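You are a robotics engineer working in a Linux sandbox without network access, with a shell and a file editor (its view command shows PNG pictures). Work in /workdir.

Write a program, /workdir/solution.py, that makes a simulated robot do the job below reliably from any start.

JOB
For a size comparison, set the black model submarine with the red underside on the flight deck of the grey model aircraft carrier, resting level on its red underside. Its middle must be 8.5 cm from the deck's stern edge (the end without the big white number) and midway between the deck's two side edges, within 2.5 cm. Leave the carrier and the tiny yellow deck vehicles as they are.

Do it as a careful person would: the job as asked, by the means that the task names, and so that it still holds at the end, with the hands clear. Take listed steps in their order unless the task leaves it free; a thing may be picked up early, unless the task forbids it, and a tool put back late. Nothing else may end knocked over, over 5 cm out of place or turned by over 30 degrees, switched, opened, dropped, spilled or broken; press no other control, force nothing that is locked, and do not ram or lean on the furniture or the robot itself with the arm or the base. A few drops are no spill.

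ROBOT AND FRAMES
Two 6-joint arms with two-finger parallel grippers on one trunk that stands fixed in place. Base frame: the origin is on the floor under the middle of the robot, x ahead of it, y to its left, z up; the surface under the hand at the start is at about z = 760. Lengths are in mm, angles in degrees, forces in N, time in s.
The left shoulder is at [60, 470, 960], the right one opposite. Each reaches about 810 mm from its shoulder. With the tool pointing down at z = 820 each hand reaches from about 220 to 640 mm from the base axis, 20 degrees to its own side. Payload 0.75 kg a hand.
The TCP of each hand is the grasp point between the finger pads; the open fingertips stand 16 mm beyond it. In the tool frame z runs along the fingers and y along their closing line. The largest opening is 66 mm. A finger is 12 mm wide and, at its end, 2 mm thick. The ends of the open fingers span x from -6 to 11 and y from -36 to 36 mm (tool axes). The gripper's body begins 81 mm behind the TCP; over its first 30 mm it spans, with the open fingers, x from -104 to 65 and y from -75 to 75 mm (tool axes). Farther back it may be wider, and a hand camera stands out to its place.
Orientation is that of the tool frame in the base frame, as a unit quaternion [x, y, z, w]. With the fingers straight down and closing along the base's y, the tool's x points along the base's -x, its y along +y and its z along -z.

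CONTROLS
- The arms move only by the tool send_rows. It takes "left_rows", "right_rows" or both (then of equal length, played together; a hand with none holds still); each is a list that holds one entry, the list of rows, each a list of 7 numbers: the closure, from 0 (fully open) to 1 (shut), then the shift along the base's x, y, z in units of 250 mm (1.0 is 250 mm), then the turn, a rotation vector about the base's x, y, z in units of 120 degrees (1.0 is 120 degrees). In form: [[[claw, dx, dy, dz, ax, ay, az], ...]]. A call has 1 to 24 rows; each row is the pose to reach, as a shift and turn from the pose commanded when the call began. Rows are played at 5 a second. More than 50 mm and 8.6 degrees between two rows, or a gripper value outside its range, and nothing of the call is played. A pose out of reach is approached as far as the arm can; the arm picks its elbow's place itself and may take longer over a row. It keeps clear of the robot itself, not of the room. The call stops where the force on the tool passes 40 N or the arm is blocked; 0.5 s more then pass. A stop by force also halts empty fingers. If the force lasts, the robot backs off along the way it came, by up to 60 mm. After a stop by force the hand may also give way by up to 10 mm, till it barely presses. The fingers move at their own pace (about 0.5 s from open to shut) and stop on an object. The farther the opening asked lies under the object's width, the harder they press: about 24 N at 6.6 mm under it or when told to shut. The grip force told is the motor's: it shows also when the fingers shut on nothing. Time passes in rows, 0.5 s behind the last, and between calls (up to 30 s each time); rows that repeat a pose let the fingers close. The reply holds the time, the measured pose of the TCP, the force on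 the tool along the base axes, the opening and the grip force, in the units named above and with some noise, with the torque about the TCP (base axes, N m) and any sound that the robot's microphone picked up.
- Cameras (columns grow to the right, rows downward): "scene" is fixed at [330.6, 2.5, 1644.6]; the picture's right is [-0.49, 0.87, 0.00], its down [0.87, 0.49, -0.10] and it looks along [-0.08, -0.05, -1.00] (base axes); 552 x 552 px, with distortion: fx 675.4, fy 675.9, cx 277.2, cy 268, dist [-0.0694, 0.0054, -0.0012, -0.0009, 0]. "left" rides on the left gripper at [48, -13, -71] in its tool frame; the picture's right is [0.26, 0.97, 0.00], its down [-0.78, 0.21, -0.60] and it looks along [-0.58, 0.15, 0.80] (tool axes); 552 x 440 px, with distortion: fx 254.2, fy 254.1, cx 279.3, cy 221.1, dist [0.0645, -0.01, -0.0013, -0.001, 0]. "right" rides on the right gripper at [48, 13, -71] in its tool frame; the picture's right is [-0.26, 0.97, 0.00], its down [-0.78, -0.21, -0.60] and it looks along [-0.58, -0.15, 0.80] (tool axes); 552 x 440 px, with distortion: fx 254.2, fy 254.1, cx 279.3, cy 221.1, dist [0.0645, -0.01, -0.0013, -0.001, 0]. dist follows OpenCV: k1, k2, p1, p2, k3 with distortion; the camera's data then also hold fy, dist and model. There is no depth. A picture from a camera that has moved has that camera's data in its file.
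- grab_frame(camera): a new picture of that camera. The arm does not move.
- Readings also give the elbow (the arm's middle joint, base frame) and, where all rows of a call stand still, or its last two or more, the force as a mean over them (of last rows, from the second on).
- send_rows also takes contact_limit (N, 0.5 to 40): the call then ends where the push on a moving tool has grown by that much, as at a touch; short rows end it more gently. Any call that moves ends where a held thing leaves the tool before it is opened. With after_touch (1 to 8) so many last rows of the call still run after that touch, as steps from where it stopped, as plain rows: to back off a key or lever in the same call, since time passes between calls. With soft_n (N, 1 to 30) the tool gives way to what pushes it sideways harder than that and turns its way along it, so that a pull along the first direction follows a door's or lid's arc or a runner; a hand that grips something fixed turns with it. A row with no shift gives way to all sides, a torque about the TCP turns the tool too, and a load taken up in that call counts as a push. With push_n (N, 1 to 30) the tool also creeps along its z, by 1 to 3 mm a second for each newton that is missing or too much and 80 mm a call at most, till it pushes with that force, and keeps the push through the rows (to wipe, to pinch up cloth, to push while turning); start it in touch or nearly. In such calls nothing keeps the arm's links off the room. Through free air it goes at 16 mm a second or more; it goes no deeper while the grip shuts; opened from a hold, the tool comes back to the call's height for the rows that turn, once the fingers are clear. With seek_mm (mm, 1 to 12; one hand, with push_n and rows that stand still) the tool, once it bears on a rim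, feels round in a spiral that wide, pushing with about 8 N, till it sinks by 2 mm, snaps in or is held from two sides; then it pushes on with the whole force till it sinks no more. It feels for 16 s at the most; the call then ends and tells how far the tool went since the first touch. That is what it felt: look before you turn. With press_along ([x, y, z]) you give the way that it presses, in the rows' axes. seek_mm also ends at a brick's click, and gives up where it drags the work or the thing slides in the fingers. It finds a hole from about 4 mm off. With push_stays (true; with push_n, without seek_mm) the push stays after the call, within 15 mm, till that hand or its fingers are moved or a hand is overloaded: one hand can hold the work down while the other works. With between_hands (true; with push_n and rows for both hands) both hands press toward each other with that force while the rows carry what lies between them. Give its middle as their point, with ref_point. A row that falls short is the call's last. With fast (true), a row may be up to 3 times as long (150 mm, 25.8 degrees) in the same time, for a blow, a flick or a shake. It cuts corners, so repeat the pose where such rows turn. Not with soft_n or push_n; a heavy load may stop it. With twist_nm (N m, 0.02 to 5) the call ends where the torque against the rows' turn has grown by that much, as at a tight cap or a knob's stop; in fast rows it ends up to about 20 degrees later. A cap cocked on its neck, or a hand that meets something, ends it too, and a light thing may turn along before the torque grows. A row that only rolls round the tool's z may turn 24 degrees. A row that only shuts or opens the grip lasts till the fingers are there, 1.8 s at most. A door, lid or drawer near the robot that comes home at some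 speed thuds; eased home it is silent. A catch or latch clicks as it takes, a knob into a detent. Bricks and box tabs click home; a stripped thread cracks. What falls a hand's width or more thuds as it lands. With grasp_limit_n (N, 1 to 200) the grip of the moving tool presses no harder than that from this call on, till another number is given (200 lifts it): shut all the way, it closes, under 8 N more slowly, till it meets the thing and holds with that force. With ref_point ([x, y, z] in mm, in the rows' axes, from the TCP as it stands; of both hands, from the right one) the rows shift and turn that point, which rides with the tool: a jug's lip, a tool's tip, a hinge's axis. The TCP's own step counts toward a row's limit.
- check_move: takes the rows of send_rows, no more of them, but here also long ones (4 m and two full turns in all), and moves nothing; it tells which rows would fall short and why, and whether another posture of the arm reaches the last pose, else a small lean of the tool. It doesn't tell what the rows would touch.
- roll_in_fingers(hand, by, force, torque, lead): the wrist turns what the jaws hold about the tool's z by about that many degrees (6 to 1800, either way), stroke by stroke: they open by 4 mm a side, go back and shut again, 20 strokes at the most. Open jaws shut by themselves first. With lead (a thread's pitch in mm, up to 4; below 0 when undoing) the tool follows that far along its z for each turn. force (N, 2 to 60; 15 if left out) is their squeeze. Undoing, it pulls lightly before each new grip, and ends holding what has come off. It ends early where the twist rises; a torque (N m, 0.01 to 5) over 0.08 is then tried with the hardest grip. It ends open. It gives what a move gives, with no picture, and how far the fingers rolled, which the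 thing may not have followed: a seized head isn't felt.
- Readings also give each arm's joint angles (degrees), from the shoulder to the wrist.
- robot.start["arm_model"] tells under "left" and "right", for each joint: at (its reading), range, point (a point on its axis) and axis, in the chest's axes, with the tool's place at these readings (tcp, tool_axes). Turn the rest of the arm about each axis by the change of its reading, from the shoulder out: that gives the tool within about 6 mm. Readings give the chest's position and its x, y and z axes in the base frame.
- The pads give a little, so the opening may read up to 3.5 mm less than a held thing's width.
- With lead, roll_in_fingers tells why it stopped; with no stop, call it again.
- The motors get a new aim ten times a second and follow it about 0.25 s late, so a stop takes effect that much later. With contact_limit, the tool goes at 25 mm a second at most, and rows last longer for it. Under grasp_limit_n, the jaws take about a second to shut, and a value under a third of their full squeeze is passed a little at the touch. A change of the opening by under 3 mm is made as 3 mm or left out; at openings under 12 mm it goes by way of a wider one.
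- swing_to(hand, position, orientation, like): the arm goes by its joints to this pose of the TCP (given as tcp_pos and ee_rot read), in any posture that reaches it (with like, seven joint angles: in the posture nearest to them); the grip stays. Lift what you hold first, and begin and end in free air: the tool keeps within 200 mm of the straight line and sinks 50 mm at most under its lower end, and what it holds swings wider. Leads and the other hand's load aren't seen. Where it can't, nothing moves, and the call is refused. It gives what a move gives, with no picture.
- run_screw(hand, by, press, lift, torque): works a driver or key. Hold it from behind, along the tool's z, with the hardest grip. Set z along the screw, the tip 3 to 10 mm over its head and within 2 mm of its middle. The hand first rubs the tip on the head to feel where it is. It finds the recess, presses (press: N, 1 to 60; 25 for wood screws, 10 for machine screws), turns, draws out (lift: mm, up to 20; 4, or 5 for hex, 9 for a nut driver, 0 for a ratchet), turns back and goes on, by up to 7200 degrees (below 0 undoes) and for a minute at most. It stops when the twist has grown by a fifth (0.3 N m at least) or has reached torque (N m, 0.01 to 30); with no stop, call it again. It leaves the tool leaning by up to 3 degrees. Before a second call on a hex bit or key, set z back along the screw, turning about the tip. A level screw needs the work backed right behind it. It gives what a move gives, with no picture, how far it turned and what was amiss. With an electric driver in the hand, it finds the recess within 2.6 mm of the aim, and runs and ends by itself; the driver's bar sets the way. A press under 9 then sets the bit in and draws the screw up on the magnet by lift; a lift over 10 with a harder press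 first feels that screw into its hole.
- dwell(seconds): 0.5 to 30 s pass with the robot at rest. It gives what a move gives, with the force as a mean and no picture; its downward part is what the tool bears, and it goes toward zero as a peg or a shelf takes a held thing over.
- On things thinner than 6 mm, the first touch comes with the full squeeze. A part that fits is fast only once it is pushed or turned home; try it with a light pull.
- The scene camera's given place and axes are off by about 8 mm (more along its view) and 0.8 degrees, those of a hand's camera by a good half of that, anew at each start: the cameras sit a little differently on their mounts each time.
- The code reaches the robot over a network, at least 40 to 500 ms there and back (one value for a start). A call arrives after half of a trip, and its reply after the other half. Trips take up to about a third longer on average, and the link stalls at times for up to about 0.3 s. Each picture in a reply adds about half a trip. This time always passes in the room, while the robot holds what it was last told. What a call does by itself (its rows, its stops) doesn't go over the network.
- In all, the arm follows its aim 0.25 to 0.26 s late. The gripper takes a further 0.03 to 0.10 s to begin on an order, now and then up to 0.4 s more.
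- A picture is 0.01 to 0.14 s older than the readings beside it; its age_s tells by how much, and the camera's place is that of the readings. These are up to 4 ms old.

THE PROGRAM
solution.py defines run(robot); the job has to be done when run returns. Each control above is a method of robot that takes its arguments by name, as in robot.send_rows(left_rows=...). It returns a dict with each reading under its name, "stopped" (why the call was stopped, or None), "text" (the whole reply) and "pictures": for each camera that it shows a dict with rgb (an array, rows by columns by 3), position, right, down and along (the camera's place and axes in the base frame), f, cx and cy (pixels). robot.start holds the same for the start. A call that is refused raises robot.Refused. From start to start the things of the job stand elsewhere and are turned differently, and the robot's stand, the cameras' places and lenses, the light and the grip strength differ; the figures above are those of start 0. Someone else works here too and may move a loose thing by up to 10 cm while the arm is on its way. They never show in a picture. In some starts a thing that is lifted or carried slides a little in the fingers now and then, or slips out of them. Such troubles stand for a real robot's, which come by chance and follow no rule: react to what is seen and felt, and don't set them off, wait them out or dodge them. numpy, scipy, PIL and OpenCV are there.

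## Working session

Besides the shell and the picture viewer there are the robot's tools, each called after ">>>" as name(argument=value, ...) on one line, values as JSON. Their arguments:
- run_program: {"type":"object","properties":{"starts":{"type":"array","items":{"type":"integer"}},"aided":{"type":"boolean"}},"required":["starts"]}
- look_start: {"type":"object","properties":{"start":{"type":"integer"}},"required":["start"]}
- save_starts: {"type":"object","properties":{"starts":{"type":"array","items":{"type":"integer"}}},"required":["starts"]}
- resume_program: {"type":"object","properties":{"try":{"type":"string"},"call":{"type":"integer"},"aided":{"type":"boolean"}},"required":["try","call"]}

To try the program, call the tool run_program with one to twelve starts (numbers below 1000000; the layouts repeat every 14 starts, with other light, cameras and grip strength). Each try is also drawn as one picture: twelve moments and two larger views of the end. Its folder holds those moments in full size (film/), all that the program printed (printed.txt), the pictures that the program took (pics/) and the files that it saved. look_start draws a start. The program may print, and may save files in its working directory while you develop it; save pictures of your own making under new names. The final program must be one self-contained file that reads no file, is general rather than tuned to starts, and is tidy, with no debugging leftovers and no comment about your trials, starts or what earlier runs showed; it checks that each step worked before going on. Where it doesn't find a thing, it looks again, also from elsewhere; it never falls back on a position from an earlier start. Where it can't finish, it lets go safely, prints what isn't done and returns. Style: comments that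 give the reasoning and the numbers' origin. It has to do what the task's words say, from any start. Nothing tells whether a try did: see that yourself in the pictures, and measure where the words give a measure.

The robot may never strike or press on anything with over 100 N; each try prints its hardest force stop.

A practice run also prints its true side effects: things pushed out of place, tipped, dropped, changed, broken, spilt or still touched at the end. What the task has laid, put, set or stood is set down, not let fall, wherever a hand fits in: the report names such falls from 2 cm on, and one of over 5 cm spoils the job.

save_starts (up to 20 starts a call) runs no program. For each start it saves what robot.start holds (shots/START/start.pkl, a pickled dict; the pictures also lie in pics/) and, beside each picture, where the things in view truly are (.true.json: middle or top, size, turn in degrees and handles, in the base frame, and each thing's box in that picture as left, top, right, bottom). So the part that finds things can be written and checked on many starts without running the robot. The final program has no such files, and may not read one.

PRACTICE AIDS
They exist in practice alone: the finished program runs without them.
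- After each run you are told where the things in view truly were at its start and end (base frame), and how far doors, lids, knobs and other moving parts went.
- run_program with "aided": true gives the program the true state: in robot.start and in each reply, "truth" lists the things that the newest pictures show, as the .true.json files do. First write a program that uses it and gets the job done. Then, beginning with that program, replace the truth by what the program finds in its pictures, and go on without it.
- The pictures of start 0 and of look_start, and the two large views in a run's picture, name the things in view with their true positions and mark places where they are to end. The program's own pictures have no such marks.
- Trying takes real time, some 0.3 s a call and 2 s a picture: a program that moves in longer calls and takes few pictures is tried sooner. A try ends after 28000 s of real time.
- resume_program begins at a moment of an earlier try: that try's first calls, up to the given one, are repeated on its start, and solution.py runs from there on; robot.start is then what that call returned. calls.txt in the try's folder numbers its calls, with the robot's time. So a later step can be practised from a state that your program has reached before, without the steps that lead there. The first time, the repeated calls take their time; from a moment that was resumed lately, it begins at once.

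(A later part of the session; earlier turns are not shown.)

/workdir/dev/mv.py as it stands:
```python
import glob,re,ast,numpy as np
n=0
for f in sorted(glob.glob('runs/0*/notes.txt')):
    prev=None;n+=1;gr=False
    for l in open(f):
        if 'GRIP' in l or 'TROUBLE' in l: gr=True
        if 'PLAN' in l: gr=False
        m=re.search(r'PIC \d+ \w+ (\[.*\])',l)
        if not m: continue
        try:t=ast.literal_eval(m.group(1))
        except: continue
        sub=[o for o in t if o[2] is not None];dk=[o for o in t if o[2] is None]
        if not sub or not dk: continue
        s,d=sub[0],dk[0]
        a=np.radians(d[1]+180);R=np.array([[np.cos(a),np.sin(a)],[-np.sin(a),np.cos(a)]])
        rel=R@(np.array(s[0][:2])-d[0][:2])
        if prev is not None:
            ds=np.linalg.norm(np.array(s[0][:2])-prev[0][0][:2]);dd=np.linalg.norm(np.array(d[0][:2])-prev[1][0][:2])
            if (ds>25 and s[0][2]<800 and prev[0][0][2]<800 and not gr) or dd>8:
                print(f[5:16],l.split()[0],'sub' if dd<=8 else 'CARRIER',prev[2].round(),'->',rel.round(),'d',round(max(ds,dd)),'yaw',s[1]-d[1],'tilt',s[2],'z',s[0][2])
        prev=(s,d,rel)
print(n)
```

>>> run_program(starts=[100,101,102,103,104,105,106,107,108,109,110,111], aided=true)

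```text
start 100: the program ran to its end; ended at 218 s after 87 calls; force stops 0; side effects: none; picture: runs/020_start100/film.png
truly, at the start (base frame, mm): model submarine middle [391.0, -162.0, 777.0], turned 90.0 degrees; aft flight deck top [562.0, -15.0, 842.0], turned 90.0 degrees; tiny tow tractor middle [561.0, -238.0, 847.0], turned 90.0 degrees; tiny fire truck middle [574.0, -272.0, 849.0], turned 90.0 degrees; sprue stub middle [572.0, -281.0, 848.0], turned 90.0 degrees; tiny tow tractor middle [578.0, -244.0, 847.0], turned 90.0 degrees; tiny crash crane middle [577.0, -188.0, 852.0], turned 90.0 degrees; model aircraft carrier middle [564.0, -204.0, 856.0], turned 90.0 degrees; wooden display base middle [550.0, -219.0, 775.0], turned 90.0 degrees; ship nameplate middle [634.0, -206.0, 786.0], turned 90.0 degrees; history plaque middle [624.0, -361.0, 786.0], turned 90.0 degrees; tiny wide-winged bomber middle [653.0, -220.0, 788.0], turned 90.0 degrees; tiny swept-wing attack jet middle [656.0, -278.0, 786.0], turned 89.0 degrees; tiny mid-size delta jet middle [655.0, -309.0, 786.0], turned 90.0 degrees
truly, at the end (base frame, mm): model submarine middle [563.0, -14.0, 859.0], turned 110.0 degrees; aft flight deck top [562.0, -15.0, 842.0], turned 90.0 degrees; turntable platter middle [510.0, -715.0, 810.0], turned to -0.0 degrees (shut 0.0, open 360.0); display turntable middle [534.0, -715.0, 775.0], turned 90.0 degrees
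truly, parts that move: dial turns from 0 (shut) to 355 (open) degrees: 0 at the start, 0 to 0 on the way, 0 at the end; turntable platter turns from 0 (shut) to 360 (open) degrees: -0 at the start, -0 to -0 on the way, -0 at the end; booklet cover turns from 0 (shut) to 180 (open) degrees: -0 at the start, -0 to -0 on the way, -0 at the end
Done: the submarine rests on the aft flight deck.

start 101: the program ran to its end; ended at 237 s after 98 calls; force stops 0; side effects: none; picture: runs/020_start101/film.png
truly, at the start (base frame, mm): model submarine middle [346.0, 49.0, 777.0], turned 90.0 degrees; aft flight deck top [512.0, 35.0, 842.0], turned 90.0 degrees; model aircraft carrier middle [514.0, -154.0, 856.0], turned 90.0 degrees; tiny crash crane middle [527.0, -138.0, 852.0], turned 90.0 degrees; tiny tow tractor middle [511.0, -188.0, 847.0], turned 90.0 degrees; tiny tow tractor middle [528.0, -194.0, 847.0], turned 90.0 degrees; sprue stub middle [530.0, -202.0, 844.0], turned 90.0 degrees; tiny fire truck middle [524.0, -222.0, 849.0], turned 90.0 degrees; sprue stub middle [522.0, -232.0, 848.0], turned 90.0 degrees; wooden display base middle [499.0, -169.0, 775.0], turned 90.0 degrees; plain light sprue rod middle [621.0, 109.0, 764.0], turned 90.0 degrees; ship nameplate middle [584.0, -157.0, 786.0], turned 90.0 degrees; light runner with three pins middle [632.0, 95.0, 765.0], turned 90.0 degrees
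truly, at the end (base frame, mm): model submarine middle [518.0, 34.0, 859.0], turned 90.0 degrees; aft flight deck top [512.0, 35.0, 842.0], turned 90.0 degrees; turntable platter middle [460.0, -665.0, 810.0], turned to -0.0 degrees (shut 0.0, open 360.0); display turntable middle [484.0, -665.0, 775.0], turned 90.0 degrees; turntable switch middle [563.0, -675.0, 795.0], slid to 0.0 (shut 0.0, open 10.0); mixer cup middle [425.0, -895.0, 821.0], turned to -0.0 degrees (shut 0.0, open 360.0)
truly, parts that move: dial turns from 0 (shut) to 355 (open) degrees: 0 at the start, 0 to 0 on the way, 0 at the end; turntable platter turns from 0 (shut) to 360 (open) degrees: -0 at the start, -0 to -0 on the way, -0 at the end; booklet cover turns from 0 (shut) to 180 (open) degrees: -0 at the start, -0 to -0 on the way, -0 at the end; turntable switch slides from 0 (shut) to 10 (open) mm: 0 at the start, 0 to 0 on the way, 0 at the end; mixer cup turns from 0 (shut) to 360 (open) degrees: -0 at the start, -0 to -0 on the way, -0 at the end
Done: the submarine rests on the aft flight deck.

start 102: the program ran to its end; ended at 165 s after 76 calls; force stops 0; side effects: none; picture: runs/020_start102/film.png
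truly, at the start (base frame, mm): model submarine middle [300.0, 157.0, 777.0], turned 135.0 degrees; aft flight deck top [373.0, 351.0, 842.0], turned 135.0 degrees; model aircraft carrier middle [508.0, 219.0, 856.0], turned 135.0 degrees; tiny tow tractor middle [530.0, 193.0, 847.0], turned 135.0 degrees; tiny crash crane middle [506.0, 239.0, 852.0], turned 135.0 degrees; tiny fire truck middle [563.0, 178.0, 849.0], turned 135.0 degrees; wooden display base middle [508.0, 199.0, 775.0], turned 135.0 degrees; thick dark runner with an end pin middle [429.0, 447.0, 765.0], turned 135.0 degrees; plain light sprue rod middle [397.0, 481.0, 764.0], turned 135.0 degrees; dark T-shaped runner middle [449.0, 441.0, 765.0], turned 135.0 degrees; light runner with three pins middle [415.0, 479.0, 765.0], turned 135.0 degrees; long light runner with a short branch middle [440.0, 468.0, 765.0], turned 135.0 degrees; short light pinned offcut middle [460.0, 459.0, 764.0], turned 135.0 degrees; long light runner with a long branch middle [452.0, 471.0, 765.0], turned 135.0 degrees; stubby thick light offcut middle [440.0, 493.0, 765.0], turned 135.0 degrees; sprue corner middle [506.0, 418.0, 762.0], turned 135.0 degrees
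truly, at the end (base frame, mm): model submarine middle [370.0, 355.0, 859.0], turned 135.0 degrees; aft flight deck top [373.0, 351.0, 842.0], turned 135.0 degrees; plain light sprue rod middle [397.0, 481.0, 764.0], turned 135.0 degrees; light runner with three pins middle [415.0, 479.0, 765.0], turned 135.0 degrees; booklet cover middle [436.0, 534.0, 763.0], turned to -0.0 degrees (shut 0.0, open 180.0); instruction booklet middle [436.0, 534.0, 761.0], turned 134.0 degrees; stubby thick light offcut middle [440.0, 493.0, 765.0], turned 135.0 degrees; thin dark sprue rod middle [437.0, 487.0, 764.0], turned 138.0 degrees; long light runner with a short branch middle [440.0, 468.0, 765.0], turned 135.0 degrees; thick dark runner with an end pin middle [429.0, 447.0, 765.0], turned 135.0 degrees; long light runner with a long branch middle [452.0, 471.0, 765.0], turned 135.0 degrees; thin dark sprue rod middle [455.0, 476.0, 764.0], turned 135.0 degrees; dial middle [156.0, 735.0, 808.0], turned to 0.0 degrees (shut 0.0, open 355.0); very thin light sprue rod middle [445.0, 454.0, 764.0], turned 135.0 degrees; dark T-shaped runner middle [449.0, 441.0, 765.0], turned 135.0 degrees; short light pinned offcut middle [460.0, 459.0, 764.0], turned 135.0 degrees
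truly, parts that move: booklet cover turns from 0 (shut) to 180 (open) degrees: -0 at the start, -0 to -0 on the way, -0 at the end; dial turns from 0 (shut) to 355 (open) degrees: 0 at the start, 0 to 0 on the way, 0 at the end
Done: the submarine rests on the aft flight deck.

start 103: the program ran to its end; ended at 228 s after 96 calls; force stops 0; side effects: none; picture: runs/020_start103/film.png
truly, at the start (base frame, mm): model submarine middle [387.0, -15.0, 777.0], turned 90.0 degrees; aft flight deck top [562.0, -15.0, 842.0], turned 90.0 degrees; tiny tow tractor middle [561.0, -238.0, 847.0], turned 90.0 degrees; model aircraft carrier middle [564.0, -204.0, 856.0], turned 90.0 degrees; tiny crash crane middle [577.0, -188.0, 852.0], turned 90.0 degrees; tiny tow tractor middle [578.0, -244.0, 847.0], turned 90.0 degrees; tiny fire truck middle [574.0, -272.0, 849.0], turned 90.0 degrees; sprue stub middle [580.0, -252.0, 844.0], turned 90.0 degrees; sprue stub middle [572.0, -282.0, 848.0], turned 90.0 degrees; wooden display base middle [549.0, -219.0, 775.0], turned 90.0 degrees; ship nameplate middle [634.0, -207.0, 786.0], turned 90.0 degrees
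truly, at the end (base frame, mm): model submarine middle [567.0, -15.0, 859.0], turned 110.0 degrees; aft flight deck top [562.0, -15.0, 842.0], turned 90.0 degrees; turntable platter middle [510.0, -715.0, 810.0], turned to -0.0 degrees (shut 0.0, open 360.0); display turntable middle [534.0, -715.0, 775.0], turned 90.0 degrees
truly, parts that move: dial turns from 0 (shut) to 355 (open) degrees: 0 at the start, 0 to 0 on the way, 0 at the end; turntable platter turns from 0 (shut) to 360 (open) degrees: -0 at the start, -0 to -0 on the way, -0 at the end; booklet cover turns from 0 (shut) to 180 (open) degrees: -0 at the start, -0 to -0 on the way, -0 at the end
Done: the submarine rests on the aft flight deck.

start 104: the program ran to its end; ended at 232 s after 100 calls; force stops 0; side effects: none; picture: runs/020_start104/film.png
truly, at the start (base frame, mm): model submarine middle [371.0, -109.0, 777.0], turned 90.0 degrees; aft flight deck top [512.0, -15.0, 842.0], turned 90.0 degrees; tiny tow tractor middle [511.0, -238.0, 847.0], turned 90.0 degrees; tiny fire truck middle [524.0, -272.0, 849.0], turned 90.0 degrees; sprue stub middle [522.0, -282.0, 848.0], turned 90.0 degrees; tiny tow tractor middle [528.0, -244.0, 847.0], turned 90.0 degrees; sprue stub middle [530.0, -252.0, 844.0], turned 90.0 degrees; tiny crash crane middle [527.0, -188.0, 852.0], turned 90.0 degrees; model aircraft carrier middle [514.0, -204.0, 856.0], turned 90.0 degrees; wooden display base middle [499.0, -219.0, 775.0], turned 90.0 degrees; tiny wide-winged bomber middle [602.0, -220.0, 788.0], turned 90.0 degrees; history plaque middle [574.0, -361.0, 786.0], turned 90.0 degrees; aircraft sprue middle [626.0, -256.0, 778.0], turned 90.0 degrees; dark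 runner with a middle pin middle [613.0, -195.0, 765.0], turned 90.0 degrees; sanding stick middle [619.0, -252.0, 761.0], turned 90.0 degrees; plain dark runner middle [627.0, -249.0, 765.0], turned 90.0 degrees
truly, at the end (base frame, mm): model submarine middle [517.0, -17.0, 859.0], turned 100.0 degrees; aft flight deck top [512.0, -15.0, 842.0], turned 90.0 degrees; turntable platter middle [460.0, -715.0, 810.0], turned to -0.0 degrees (shut 0.0, open 360.0); display turntable middle [484.0, -715.0, 775.0], turned 90.0 degrees; sprue stub middle [522.0, -282.0, 848.0], turned 90.0 degrees; turntable switch middle [563.0, -725.0, 795.0], slid to 0.0 (shut 0.0, open 10.0); tiny fire truck middle [524.0, -272.0, 849.0], turned 90.0 degrees; tiny tow tractor middle [511.0, -238.0, 847.0], turned 90.0 degrees
truly, parts that move: dial turns from 0 (shut) to 355 (open) degrees: 0 at the start, 0 to 0 on the way, 0 at the end; booklet cover turns from 0 (shut) to 180 (open) degrees: -0 at the start, -0 to -0 on the way, -0 at the end; turntable platter turns from 0 (shut) to 360 (open) degrees: -0 at the start, -0 to -0 on the way, -0 at the end; turntable switch slides from 0 (shut) to 10 (open) mm: 0 at the start, 0 to 0 on the way, 0 at the end
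Done: the submarine rests on the aft flight deck.

start 105: the program ran to its end; ended at 203 s after 96 calls; force stops 0; side effects: none; picture: runs/020_start105/film.png
truly, at the start (base frame, mm): model submarine middle [338.0, -88.0, 777.0], turned 90.0 degrees; aft flight deck top [512.0, 35.0, 842.0], turned 90.0 degrees; tiny tow tractor middle [511.0, -188.0, 847.0], turned 90.0 degrees; tiny crash crane middle [527.0, -138.0, 852.0], turned 90.0 degrees; model aircraft carrier middle [514.0, -154.0, 856.0], turned 90.0 degrees; tiny tow tractor middle [528.0, -194.0, 847.0], turned 90.0 degrees; tiny fire truck middle [524.0, -222.0, 849.0], turned 90.0 degrees; sprue stub middle [530.0, -202.0, 844.0], turned 90.0 degrees; sprue stub middle [522.0, -231.0, 848.0], turned 90.0 degrees; wooden display base middle [500.0, -169.0, 775.0], turned 90.0 degrees; history plaque middle [574.0, -311.0, 786.0], turned 90.0 degrees; plain light sprue rod middle [621.0, 110.0, 764.0], turned 90.0 degrees; thick dark runner with an end pin middle [619.0, 63.0, 765.0], turned 90.0 degrees; aircraft sprue middle [626.0, -206.0, 778.0], turned 90.0 degrees; light runner with three pins middle [632.0, 95.0, 765.0], turned 90.0 degrees; dark T-shaped runner middle [629.0, 45.0, 765.0], turned 90.0 degrees
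truly, at the end (base frame, mm): model submarine middle [513.0, 39.0, 859.0], turned 90.0 degrees; aft flight deck top [512.0, 35.0, 842.0], turned 90.0 degrees; turntable platter middle [460.0, -665.0, 810.0], turned to -0.0 degrees (shut 0.0, open 360.0); display turntable middle [484.0, -665.0, 775.0], turned 90.0 degrees; turntable switch middle [563.0, -675.0, 795.0], slid to 0.0 (shut 0.0, open 10.0); mixer cup middle [425.0, -895.0, 821.0], turned to -0.0 degrees (shut 0.0, open 360.0)
truly, parts that move: dial turns from 0 (shut) to 355 (open) degrees: 0 at the start, 0 to 0 on the way, 0 at the end; booklet cover turns from 0 (shut) to 180 (open) degrees: -0 at the start, -0 to -0 on the way, -0 at the end; turntable platter turns from 0 (shut) to 360 (open) degrees: -0 at the start, -0 to -0 on the way, -0 at the end; turntable switch slides from 0 (shut) to 10 (open) mm: 0 at the start, 0 to 0 on the way, 0 at the end; mixer cup turns from 0 (shut) to 360 (open) degrees: -0 at the start, -0 to -0 on the way, -0 at the end
Done: the submarine rests on the aft flight deck.

start 106: the program ran to its end; ended at 168 s after 76 calls; force stops 0; side effects: none; picture: runs/020_start106/film.png
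truly, at the start (base frame, mm): model submarine middle [304.0, 178.0, 777.0], turned 135.0 degrees; aft flight deck top [337.0, 387.0, 842.0], turned 135.0 degrees; tiny tow tractor middle [494.0, 228.0, 847.0], turned 135.0 degrees; model aircraft carrier middle [473.0, 255.0, 856.0], turned 135.0 degrees; tiny fire truck middle [528.0, 214.0, 849.0], turned 135.0 degrees; tiny tow tractor middle [510.0, 236.0, 847.0], turned 135.0 degrees; tiny crash crane middle [470.0, 274.0, 852.0], turned 135.0 degrees; wooden display base middle [473.0, 234.0, 775.0], turned 135.0 degrees; plain light sprue rod middle [362.0, 516.0, 764.0], turned 135.0 degrees; thick dark runner with an end pin middle [394.0, 482.0, 765.0], turned 135.0 degrees; light runner with three pins middle [380.0, 514.0, 765.0], turned 135.0 degrees; dark T-shaped runner middle [414.0, 477.0, 765.0], turned 135.0 degrees; long light runner with a short branch middle [404.0, 504.0, 765.0], turned 135.0 degrees; thin dark sprue rod middle [401.0, 523.0, 764.0], turned 138.0 degrees; long light runner with a long branch middle [417.0, 507.0, 765.0], turned 135.0 degrees; short light pinned offcut middle [424.0, 494.0, 764.0], turned 135.0 degrees
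truly, at the end (base frame, mm): model submarine middle [336.0, 390.0, 859.0], turned 134.0 degrees; aft flight deck top [337.0, 387.0, 842.0], turned 135.0 degrees; plain light sprue rod middle [362.0, 516.0, 764.0], turned 135.0 degrees; light runner with three pins middle [380.0, 514.0, 765.0], turned 135.0 degrees; booklet cover middle [401.0, 570.0, 763.0], turned to -0.0 degrees (shut 0.0, open 180.0); stubby thick light offcut middle [405.0, 529.0, 765.0], turned 135.0 degrees; thin dark sprue rod middle [401.0, 523.0, 764.0], turned 138.0 degrees; instruction booklet middle [401.0, 570.0, 761.0], turned 134.0 degrees; long light runner with a short branch middle [404.0, 504.0, 765.0], turned 135.0 degrees; thick dark runner with an end pin middle [394.0, 482.0, 765.0], turned 135.0 degrees; long light runner with a long branch middle [417.0, 507.0, 765.0], turned 135.0 degrees; thin dark sprue rod middle [420.0, 511.0, 764.0], turned 135.0 degrees; very thin light sprue rod middle [410.0, 489.0, 764.0], turned 135.0 degrees; dark T-shaped runner middle [414.0, 477.0, 765.0], turned 135.0 degrees; short light pinned offcut middle [424.0, 494.0, 764.0], turned 135.0 degrees; short dark pinned offcut middle [416.0, 451.0, 764.0], turned 135.0 degrees
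truly, parts that move: booklet cover turns from 0 (shut) to 180 (open) degrees: -0 at the start, -0 to -0 on the way, -0 at the end
Done: the submarine rests on the aft flight deck.

start 107: the program ran to its end; ended at 190 s after 85 calls; force stops 0; side effects: none; picture: runs/020_start107/film.png
truly, at the start (base frame, mm): model submarine middle [302.0, -21.0, 777.0], turned 90.0 degrees; aft flight deck top [462.0, -15.0, 842.0], turned 90.0 degrees; tiny crash crane middle [477.0, -188.0, 852.0], turned 90.0 degrees; model aircraft carrier middle [464.0, -204.0, 856.0], turned 90.0 degrees; tiny tow tractor middle [461.0, -238.0, 847.0], turned 90.0 degrees; tiny tow tractor middle [478.0, -244.0, 847.0], turned 90.0 degrees; tiny fire truck middle [474.0, -272.0, 849.0], turned 90.0 degrees; sprue stub middle [472.0, -282.0, 848.0], turned 90.0 degrees; wooden display base middle [449.0, -219.0, 775.0], turned 90.0 degrees; plain light sprue rod middle [571.0, 59.0, 764.0], turned 90.0 degrees; aircraft sprue middle [576.0, -256.0, 778.0], turned 90.0 degrees; thick dark runner with an end pin middle [569.0, 12.0, 765.0], turned 90.0 degrees; light runner with three pins middle [582.0, 45.0, 765.0], turned 90.0 degrees; tiny folded-wing radar plane middle [595.0, -203.0, 772.0], turned 90.0 degrees; history plaque middle [524.0, -361.0, 786.0], turned 90.0 degrees; dark T-shaped runner middle [579.0, -5.0, 765.0], turned 90.0 degrees
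truly, at the end (base frame, mm): model submarine middle [462.0, -13.0, 859.0], turned 90.0 degrees; aft flight deck top [462.0, -15.0, 842.0], turned 90.0 degrees; turntable platter middle [410.0, -715.0, 810.0], turned to -0.0 degrees (shut 0.0, open 360.0); display turntable middle [434.0, -715.0, 775.0], turned 90.0 degrees; turntable switch middle [513.0, -725.0, 795.0], slid to 0.0 (shut 0.0, open 10.0); sprue stub middle [472.0, -282.0, 848.0], turned 90.0 degrees; tiny fire truck middle [474.0, -272.0, 849.0], turned 90.0 degrees; dial middle [580.0, 410.0, 808.0], turned to 0.0 degrees (shut 0.0, open 355.0); history plaque middle [524.0, -361.0, 786.0], turned 90.0 degrees; tiny tow tractor middle [461.0, -238.0, 847.0], turned 90.0 degrees; tiny tow tractor middle [478.0, -244.0, 847.0], turned 90.0 degrees; masking tape middle [600.0, 550.0, 772.0], turned 90.0 degrees; kitchen timer middle [580.0, 410.0, 777.0], turned 90.0 degrees
truly, parts that move: booklet cover turns from 0 (shut) to 180 (open) degrees: -0 at the start, -0 to -0 on the way, -0 at the end; dial turns from 0 (shut) to 355 (open) degrees: 0 at the start, 0 to 0 on the way, 0 at the end; turntable platter turns from 0 (shut) to 360 (open) degrees: -0 at the start, -0 to -0 on the way, -0 at the end; turntable switch slides from 0 (shut) to 10 (open) mm: 0 at the start, 0 to 0 on the way, 0 at the end
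Done: the submarine rests on the aft flight deck.

start 108: the program ran to its end; ended at 211 s after 87 calls; force stops 0; side effects: none; picture: runs/020_start108/film.png
truly, at the start (base frame, mm): model submarine middle [300.0, -76.0, 777.0], turned 90.0 degrees; aft flight deck top [462.0, 85.0, 842.0], turned 90.0 degrees; sprue stub middle [472.0, -182.0, 848.0], turned 90.0 degrees; tiny fire truck middle [474.0, -172.0, 849.0], turned 90.0 degrees; tiny tow tractor middle [461.0, -138.0, 847.0], turned 90.0 degrees; tiny tow tractor middle [478.0, -144.0, 847.0], turned 90.0 degrees; sprue stub middle [480.0, -152.0, 844.0], turned 90.0 degrees; tiny crash crane middle [477.0, -88.0, 852.0], turned 90.0 degrees; model aircraft carrier middle [464.0, -104.0, 856.0], turned 90.0 degrees; wooden display base middle [449.0, -119.0, 775.0], turned 90.0 degrees; history plaque middle [524.0, -261.0, 786.0], turned 90.0 degrees; tiny swept-wing attack jet middle [555.0, -178.0, 786.0], turned 89.0 degrees; tiny wide-winged bomber middle [552.0, -120.0, 788.0], turned 90.0 degrees; aircraft sprue middle [576.0, -156.0, 778.0], turned 90.0 degrees; long dark runner middle [569.0, -184.0, 765.0], turned 90.0 degrees; sanding stick middle [569.0, -152.0, 761.0], turned 90.0 degrees
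truly, at the end (base frame, mm): model submarine middle [464.0, 89.0, 859.0], turned 90.0 degrees; aft flight deck top [462.0, 85.0, 842.0], turned 90.0 degrees; turntable platter middle [410.0, -615.0, 810.0], turned to -0.0 degrees (shut 0.0, open 360.0); display turntable middle [434.0, -615.0, 775.0], turned 90.0 degrees; turntable switch middle [513.0, -625.0, 795.0], slid to 0.0 (shut 0.0, open 10.0); mixer cup middle [375.0, -845.0, 821.0], turned to -0.0 degrees (shut 0.0, open 360.0); brush pot middle [550.0, -740.0, 807.0], turned 90.0 degrees; paint mixer middle [400.0, -850.0, 786.0], turned 90.0 degrees; paint mixer switch middle [455.0, -880.0, 817.0], slid to 0.0 (shut 0.0, open 10.0)
truly, parts that move: turntable platter turns from 0 (shut) to 360 (open) degrees: -0 at the start, -0 to -0 on the way, -0 at the end; turntable switch slides from 0 (shut) to 10 (open) mm: 0 at the start, 0 to 0 on the way, 0 at the end; dial turns from 0 (shut) to 355 (open) degrees: 0 at the start, 0 to 0 on the way, 0 at the end; booklet cover turns from 0 (shut) to 180 (open) degrees: -0 at the start, -0 to -0 on the way, -0 at the end; mixer cup turns from 0 (shut) to 360 (open) degrees: -0 at the start, -0 to -0 on the way, -0 at the end; paint mixer switch slides from 0 (shut) to 10 (open) mm: 0 at the start, 0 to 0 on the way, 0 at the end
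Done: the submarine rests on the aft flight deck.

start 109: the program ran to its end; ended at 196 s after 84 calls; force stops 0; side effects: none; picture: runs/020_start109/film.png
truly, at the start (base frame, mm): model submarine middle [336.0, -32.0, 777.0], turned 90.0 degrees; aft flight deck top [512.0, 35.0, 842.0], turned 90.0 degrees; tiny tow tractor middle [511.0, -188.0, 847.0], turned 90.0 degrees; tiny crash crane middle [527.0, -138.0, 852.0], turned 90.0 degrees; model aircraft carrier middle [514.0, -154.0, 856.0], turned 90.0 degrees; tiny tow tractor middle [528.0, -194.0, 847.0], turned 90.0 degrees; tiny fire truck middle [524.0, -222.0, 849.0], turned 90.0 degrees; sprue stub middle [530.0, -202.0, 844.0], turned 90.0 degrees; sprue stub middle [522.0, -231.0, 848.0], turned 90.0 degrees; plain light sprue rod middle [621.0, 110.0, 764.0], turned 90.0 degrees; thick dark runner with an end pin middle [619.0, 63.0, 765.0], turned 90.0 degrees; light runner with three pins middle [632.0, 95.0, 765.0], turned 90.0 degrees; short dark pinned offcut middle [613.0, 25.0, 764.0], turned 90.0 degrees; dark T-shaped runner middle [629.0, 45.0, 765.0], turned 90.0 degrees; very thin light sprue rod middle [636.0, 57.0, 764.0], turned 90.0 degrees; long light runner with a short branch middle [642.0, 70.0, 765.0], turned 90.0 degrees
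truly, at the end (base frame, mm): model submarine middle [511.0, 34.0, 859.0], turned 89.0 degrees; aft flight deck top [512.0, 35.0, 842.0], turned 90.0 degrees; turntable platter middle [460.0, -665.0, 810.0], turned to -0.0 degrees (shut 0.0, open 360.0); display turntable middle [484.0, -665.0, 775.0], turned 90.0 degrees; turntable switch middle [563.0, -675.0, 795.0], slid to 0.0 (shut 0.0, open 10.0); mixer cup middle [425.0, -895.0, 821.0], turned to -0.0 degrees (shut 0.0, open 360.0)
truly, parts that move: dial turns from 0 (shut) to 355 (open) degrees: 0 at the start, 0 to 0 on the way, 0 at the end; turntable platter turns from 0 (shut) to 360 (open) degrees: -0 at the start, -0 to -0 on the way, -0 at the end; booklet cover turns from 0 (shut) to 180 (open) degrees: -0 at the start, -0 to -0 on the way, -0 at the end; turntable switch slides from 0 (shut) to 10 (open) mm: 0 at the start, 0 to 0 on the way, 0 at the end; mixer cup turns from 0 (shut) to 360 (open) degrees: -0 at the start, -0 to -0 on the way, -0 at the end
Done: the submarine rests on the aft flight deck.

start 110: the program ran to its end; ended at 195 s after 88 calls; force stops 0; side effects: none; picture: runs/020_start110/film.png
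truly, at the start (base frame, mm): model submarine middle [314.0, -83.0, 777.0], turned 90.0 degrees; aft flight deck top [512.0, 35.0, 842.0], turned 90.0 degrees; tiny tow tractor middle [511.0, -188.0, 847.0], turned 90.0 degrees; tiny fire truck middle [524.0, -222.0, 849.0], turned 90.0 degrees; sprue stub middle [522.0, -231.0, 848.0], turned 90.0 degrees; tiny tow tractor middle [528.0, -194.0, 847.0], turned 90.0 degrees; sprue stub middle [530.0, -202.0, 844.0], turned 90.0 degrees; tiny crash crane middle [527.0, -138.0, 852.0], turned 90.0 degrees; model aircraft carrier middle [514.0, -154.0, 856.0], turned 90.0 degrees; wooden display base middle [500.0, -169.0, 775.0], turned 90.0 degrees; history plaque middle [574.0, -311.0, 786.0], turned 90.0 degrees; tiny swept-wing attack jet middle [606.0, -228.0, 786.0], turned 89.0 degrees; tiny mid-size delta jet middle [605.0, -259.0, 786.0], turned 90.0 degrees; aircraft sprue middle [626.0, -206.0, 778.0], turned 90.0 degrees; plain light sprue rod middle [621.0, 110.0, 764.0], turned 90.0 degrees; thick dark runner with an end pin middle [619.0, 63.0, 765.0], turned 90.0 degrees
truly, at the end (base frame, mm): model submarine middle [518.0, 35.0, 859.0], turned 90.0 degrees; aft flight deck top [512.0, 35.0, 842.0], turned 90.0 degrees; turntable platter middle [460.0, -665.0, 810.0], turned to -0.0 degrees (shut 0.0, open 360.0); display turntable middle [484.0, -665.0, 775.0], turned 90.0 degrees; turntable switch middle [563.0, -675.0, 795.0], slid to 0.0 (shut 0.0, open 10.0); mixer cup middle [425.0, -895.0, 821.0], turned to -0.0 degrees (shut 0.0, open 360.0)
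truly, parts that move: dial turns from 0 (shut) to 355 (open) degrees: 0 at the start, 0 to 0 on the way, 0 at the end; turntable platter turns from 0 (shut) to 360 (open) degrees: -0 at the start, -0 to -0 on the way, -0 at the end; turntable switch slides from 0 (shut) to 10 (open) mm: 0 at the start, 0 to 0 on the way, 0 at the end; booklet cover turns from 0 (shut) to 180 (open) degrees: -0 at the start, -0 to -0 on the way, -0 at the end; mixer cup turns from 0 (shut) to 360 (open) degrees: -0 at the start, -0 to -0 on the way, -0 at the end
Done: the submarine rests on the aft flight deck.

start 111: the program ran to its end; ended at 208 s after 88 calls; force stops 0; side effects: none; picture: runs/020_start111/film.png
truly, at the start (base frame, mm): model submarine middle [370.0, 9.0, 777.0], turned 90.0 degrees; aft flight deck top [512.0, -15.0, 842.0], turned 90.0 degrees; tiny crash crane middle [527.0, -188.0, 852.0], turned 90.0 degrees; model aircraft carrier middle [514.0, -204.0, 856.0], turned 90.0 degrees; tiny tow tractor middle [511.0, -238.0, 847.0], turned 90.0 degrees; tiny tow tractor middle [528.0, -244.0, 847.0], turned 90.0 degrees; tiny fire truck middle [524.0, -272.0, 849.0], turned 90.0 degrees; sprue stub middle [522.0, -281.0, 848.0], turned 90.0 degrees; wooden display base middle [500.0, -219.0, 775.0], turned 90.0 degrees; plain light sprue rod middle [621.0, 60.0, 764.0], turned 90.0 degrees; light runner with three pins middle [632.0, 45.0, 765.0], turned 90.0 degrees; thick dark runner with an end pin middle [619.0, 13.0, 765.0], turned 90.0 degrees; long light runner with a short branch middle [642.0, 20.0, 765.0], turned 90.0 degrees; dark T-shaped runner middle [629.0, -5.0, 765.0], turned 90.0 degrees; stubby thick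 light offcut middle [660.0, 38.0, 765.0], turned 90.0 degrees; dial middle [630.0, 410.0, 808.0], turned to 0.0 degrees (shut 0.0, open 355.0)
truly, at the end (base frame, mm): model submarine middle [516.0, -14.0, 859.0], turned 100.0 degrees; aft flight deck top [512.0, -15.0, 842.0], turned 90.0 degrees; turntable platter middle [460.0, -715.0, 810.0], turned to -0.0 degrees (shut 0.0, open 360.0); display turntable middle [484.0, -715.0, 775.0], turned 90.0 degrees; turntable switch middle [563.0, -725.0, 795.0], slid to 0.0 (shut 0.0, open 10.0); tiny fire truck middle [524.0, -272.0, 849.0], turned 90.0 degrees
truly, parts that move: dial turns from 0 (shut) to 355 (open) degrees: 0 at the start, 0 to 0 on the way, 0 at the end; turntable platter turns from 0 (shut) to 360 (open) degrees: -0 at the start, -0 to -0 on the way, -0 at the end; booklet cover turns from 0 (shut) to 180 (open) degrees: -0 at the start, -0 to -0 on the way, -0 at the end; turntable switch slides from 0 (shut) to 10 (open) mm: 0 at the start, 0 to 0 on the way, 0 at the end
Done: the submarine rests on the aft flight deck.
```

```bash
cd /workdir; python3 dev/brief.py runs/020_* | grep -v "push\|PLAN" | cut -c1-150; python3 dev/mv.py | tail -6; grep -l "route None" runs/020*/notes.txt
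```

```text
== runs/020_start100 Done: the submarine rests on the aft flight deck.
  138.4 GRIP wanted 10 got 13.15 in tool [12.0 0.3 22.4] jump [-0.7 0.6 -0.8]   P9 386 -161 778 y89 t13 | 562 -15 842 y90
    153.8 held 0.8 3 17.2 [408.3 -18.8 799.4] [-89.7 1.4 1.1] moved [0.1 -0.1 -0.2 -0.3 2.8 -0.4] P12 407 -15 808 y90 t3 | 562 -15 842 y90
  187.2 released, tips 5.79   P17 562 -13 868 y110 t2 | 562 -15 842 y90
  197.2 result [0.2 -1.4 -0.3] -0.15   P19 563 -14 859 y110 t2 | 562 -15 842 y90
== runs/020_start101 Done: the submarine rests on the aft flight deck.
  154.7 GRIP wanted 0 got 0.42 in tool [-9.1 0.0 5.6] jump [1.6 -1.4 -0.3]   P12 366 -21 778 y91 t1 | 512 35 842 y90
  208.8 released, tips 4.81   P20 518 36 871 y90 t1 | 512 35 842 y90
  219.1 result [2.2 3.9 0.5] -0.41   P22 518 34 859 y90 t1 | 512 35 842 y90
== runs/020_start102 Done: the submarine rests on the aft flight deck.
  106.5 GRIP wanted 0 got -0.74 in tool [2.0 0.1 10.7] jump [0.3 -0.0 0.0]   P9 299 157 777 y135 t0 | 373 351 842 y135
  148.3 released, tips 3.49   P17 370 355 868 y135 t1 | 373 351 842 y135
  156.1 result [-2.7 -1.7 -0.5] -0.76   P19 370 355 859 y135 t0 | 373 351 842 y135
== runs/020_start103 Done: the submarine rests on the aft flight deck.
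  124.5 GRIP wanted 0 got 13.35 in tool [9.4 0.7 19.6] jump [0.7 0.7 0.0]   P9 383 -15 778 y89 t12 | 562 -15 842 y90
  143.8 GRIP wanted 0 got -3.31 in tool [9.5 0.0 20.3] jump [0.8 0.5 -0.0]   P11 387 -16 778 y90 t1 | 562 -15 842 y90
  198.0 released, tips 2.87   P19 566 -13 871 y110 t3 | 562 -15 842 y90
  207.9 result [1.8 3.1 -0.3] 1.34   P21 567 -15 859 y110 t3 | 562 -15 842 y90
== runs/020_start104 Done: the submarine rests on the aft flight deck.
  129.0 GRIP wanted 5 got 12.36 in tool [12.3 0.1 20.0] jump [-0.1 0.1 -0.1]   P9 368 -109 777 y90 t13 | 512 -15 842 y90
  150.3 GRIP wanted 5 got -1.12 in tool [10.9 -0.3 19.7] jump [-0.4 0.7 -0.2]   P11 370 -108 777 y90 t1 | 512 -15 842 y90
  204.6 released, tips 1.94   P19 514 -15 872 y100 t2 | 512 -15 842 y90
  214.1 result [3.6 3.1 -0.0] 1.23   P21 517 -17 859 y100 t2 | 512 -15 842 y90
== runs/020_start105 Done: the submarine rests on the aft flight deck.
    86.0 spot 0.57 2 [322.8 -9.7 771.3] [90.5 -1.9 -2.0] moved [-17.7 80.4 2.1] P6 319 -10 777 y90 t5 | 512 35 842 y90
  141.5 GRIP wanted 0 got 2.31 in tool [-7.9 -0.0 3.7] jump [0.3 0.8 -0.0]   P13 319 -9 777 y90 t3 | 512 35 842 y90
  179.6 released, tips 1.71   P21 514 37 867 y90 t1 | 512 35 842 y90
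  187.9 result [-1.5 -1.3 -0.8] 0.15   P23 513 39 859 y90 t1 | 512 35 842 y90
== runs/020_start106 Done: the submarine rests on the aft flight deck.
  107.0 GRIP wanted 0 got 1.31 in tool [-0.8 0.3 11.7] jump [0.2 0.1 0.2]   P9 304 179 777 y135 t0 | 337 387 842 y135
    125.4 held 0.89 3 17.5 [220.0 277.1 875.9] [-45.6 3.1 -0.7] moved [-0.1 -0.2 -0.1 -2.6 -0.6 0.2] P13 228 279 887 y135 t2 | 337 387 842 y135
  151.2 released, tips 4.81   P17 336 389 867 y134 t1 | 337 387 842 y135
  159.8 result [-1.2 -1.4 -1.6] 1.8   P19 336 390 859 y134 t0 | 337 387 842 y135
== runs/020_start107 Done: the submarine rests on the aft flight deck.
  121.5 GRIP wanted 0 got 0.43 in tool [-8.2 0.1 6.7] jump [-0.6 0.7 0.1]   P9 302 -21 777 y90 t1 | 462 -15 842 y90
    144.4 held 0.92 3 17.2 [454.1 -13.4 871.2] [-90.5 1.6 -0.6] moved [-0.0 0.0 -4.3 -1.7 0.0 -0.3] P14 463 -11 880 y90 t1 | 462 -15 842 y90
  163.4 released, tips 11.08   P17 462 -13 866 y90 t1 | 462 -15 842 y90
  172.2 result [-0.5 -2.0 -0.9] 0.53   P19 462 -13 859 y90 t1 | 462 -15 842 y90
== runs/020_start108 Done: the submarine rests on the aft flight deck.
  130.3 GRIP wanted 5 got 8.94 in tool [-5.6 0.1 6.2] jump [0.1 -0.1 -0.0]   P9 298 -76 777 y90 t8 | 462 85 842 y90
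  183.1 released, tips 4.64   P17 463 89 867 y90 t1 | 462 85 842 y90
  192.9 result [-2.2 -0.8 0.4] -0.27   P19 464 89 859 y90 t1 | 462 85 842 y90
== runs/020_start109 Done: the submarine rests on the aft flight deck.
  121.7 GRIP wanted 0 got -0.25 in tool [-12.1 0.1 4.0] jump [0.9 0.8 -0.1]   P9 335 -33 778 y89 t1 | 512 35 842 y90
  168.7 released, tips 6.9   P17 512 34 868 y90 t2 | 512 35 842 y90
  178.0 result [1.2 -3.0 -0.6] 0.18   P19 511 34 859 y89 t1 | 512 35 842 y90
== runs/020_start110 Done: the submarine rests on the aft flight deck.
  115.5 GRIP wanted 0 got -1.55 in tool [-4.4 0.3 5.2] jump [0.3 -0.8 -0.3]   P9 314 -83 777 y90 t1 | 512 35 842 y90
  169.8 released, tips 4.48   P17 515 35 868 y90 t3 | 512 35 842 y90
  178.6 result [1.4 4.0 0.5] 3.46   P19 518 35 859 y90 t4 | 512 35 842 y90
== runs/020_start111 Done: the submarine rests on the aft flight deck.
  134.3 GRIP wanted 0 got -1.95 in tool [12.7 0.2 18.6] jump [1.7 -1.0 -0.2]   P9 370 9 778 y90 t1 | 512 -15 842 y90
    150.5 held 0.82 3 17.3 [359.7 -17.5 873.7] [-89.9 -15.4 -2.7] moved [0.4 0.5 -6.8 15.3 1.4 -0.1] P13 363 -19 881 y91 t15 | 512 -15 842 y90
  180.5 released, tips 4.87   P17 514 -13 870 y100 t3 | 512 -15 842 y90
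  189.9 result [1.0 1.6 0.2] 1.22   P19 516 -14 859 y100 t3 | 512 -15 842 y90
019_start60 204.7 sub [   1. -151.] -> [  54. -186.] d 63 yaw 1.0 tilt 20 z 777.0
019_start63 86.7 sub [ 123. -174.] -> [ 207. -151.] d 87 yaw 1.0 tilt 22 z 777.0
019_start65 90.5 sub [   6. -160.] -> [  62. -149.] d 57 yaw 1.0 tilt 4 z 777.0
020_start10 97.4 sub [ -14. -166.] -> [  55. -152.] d 70 yaw 1.0 tilt 17 z 777.0
020_start10 86.0 sub [ 123. -174.] -> [  45. -193.] d 80 yaw 0.0 tilt 5 z 777.0
80
```

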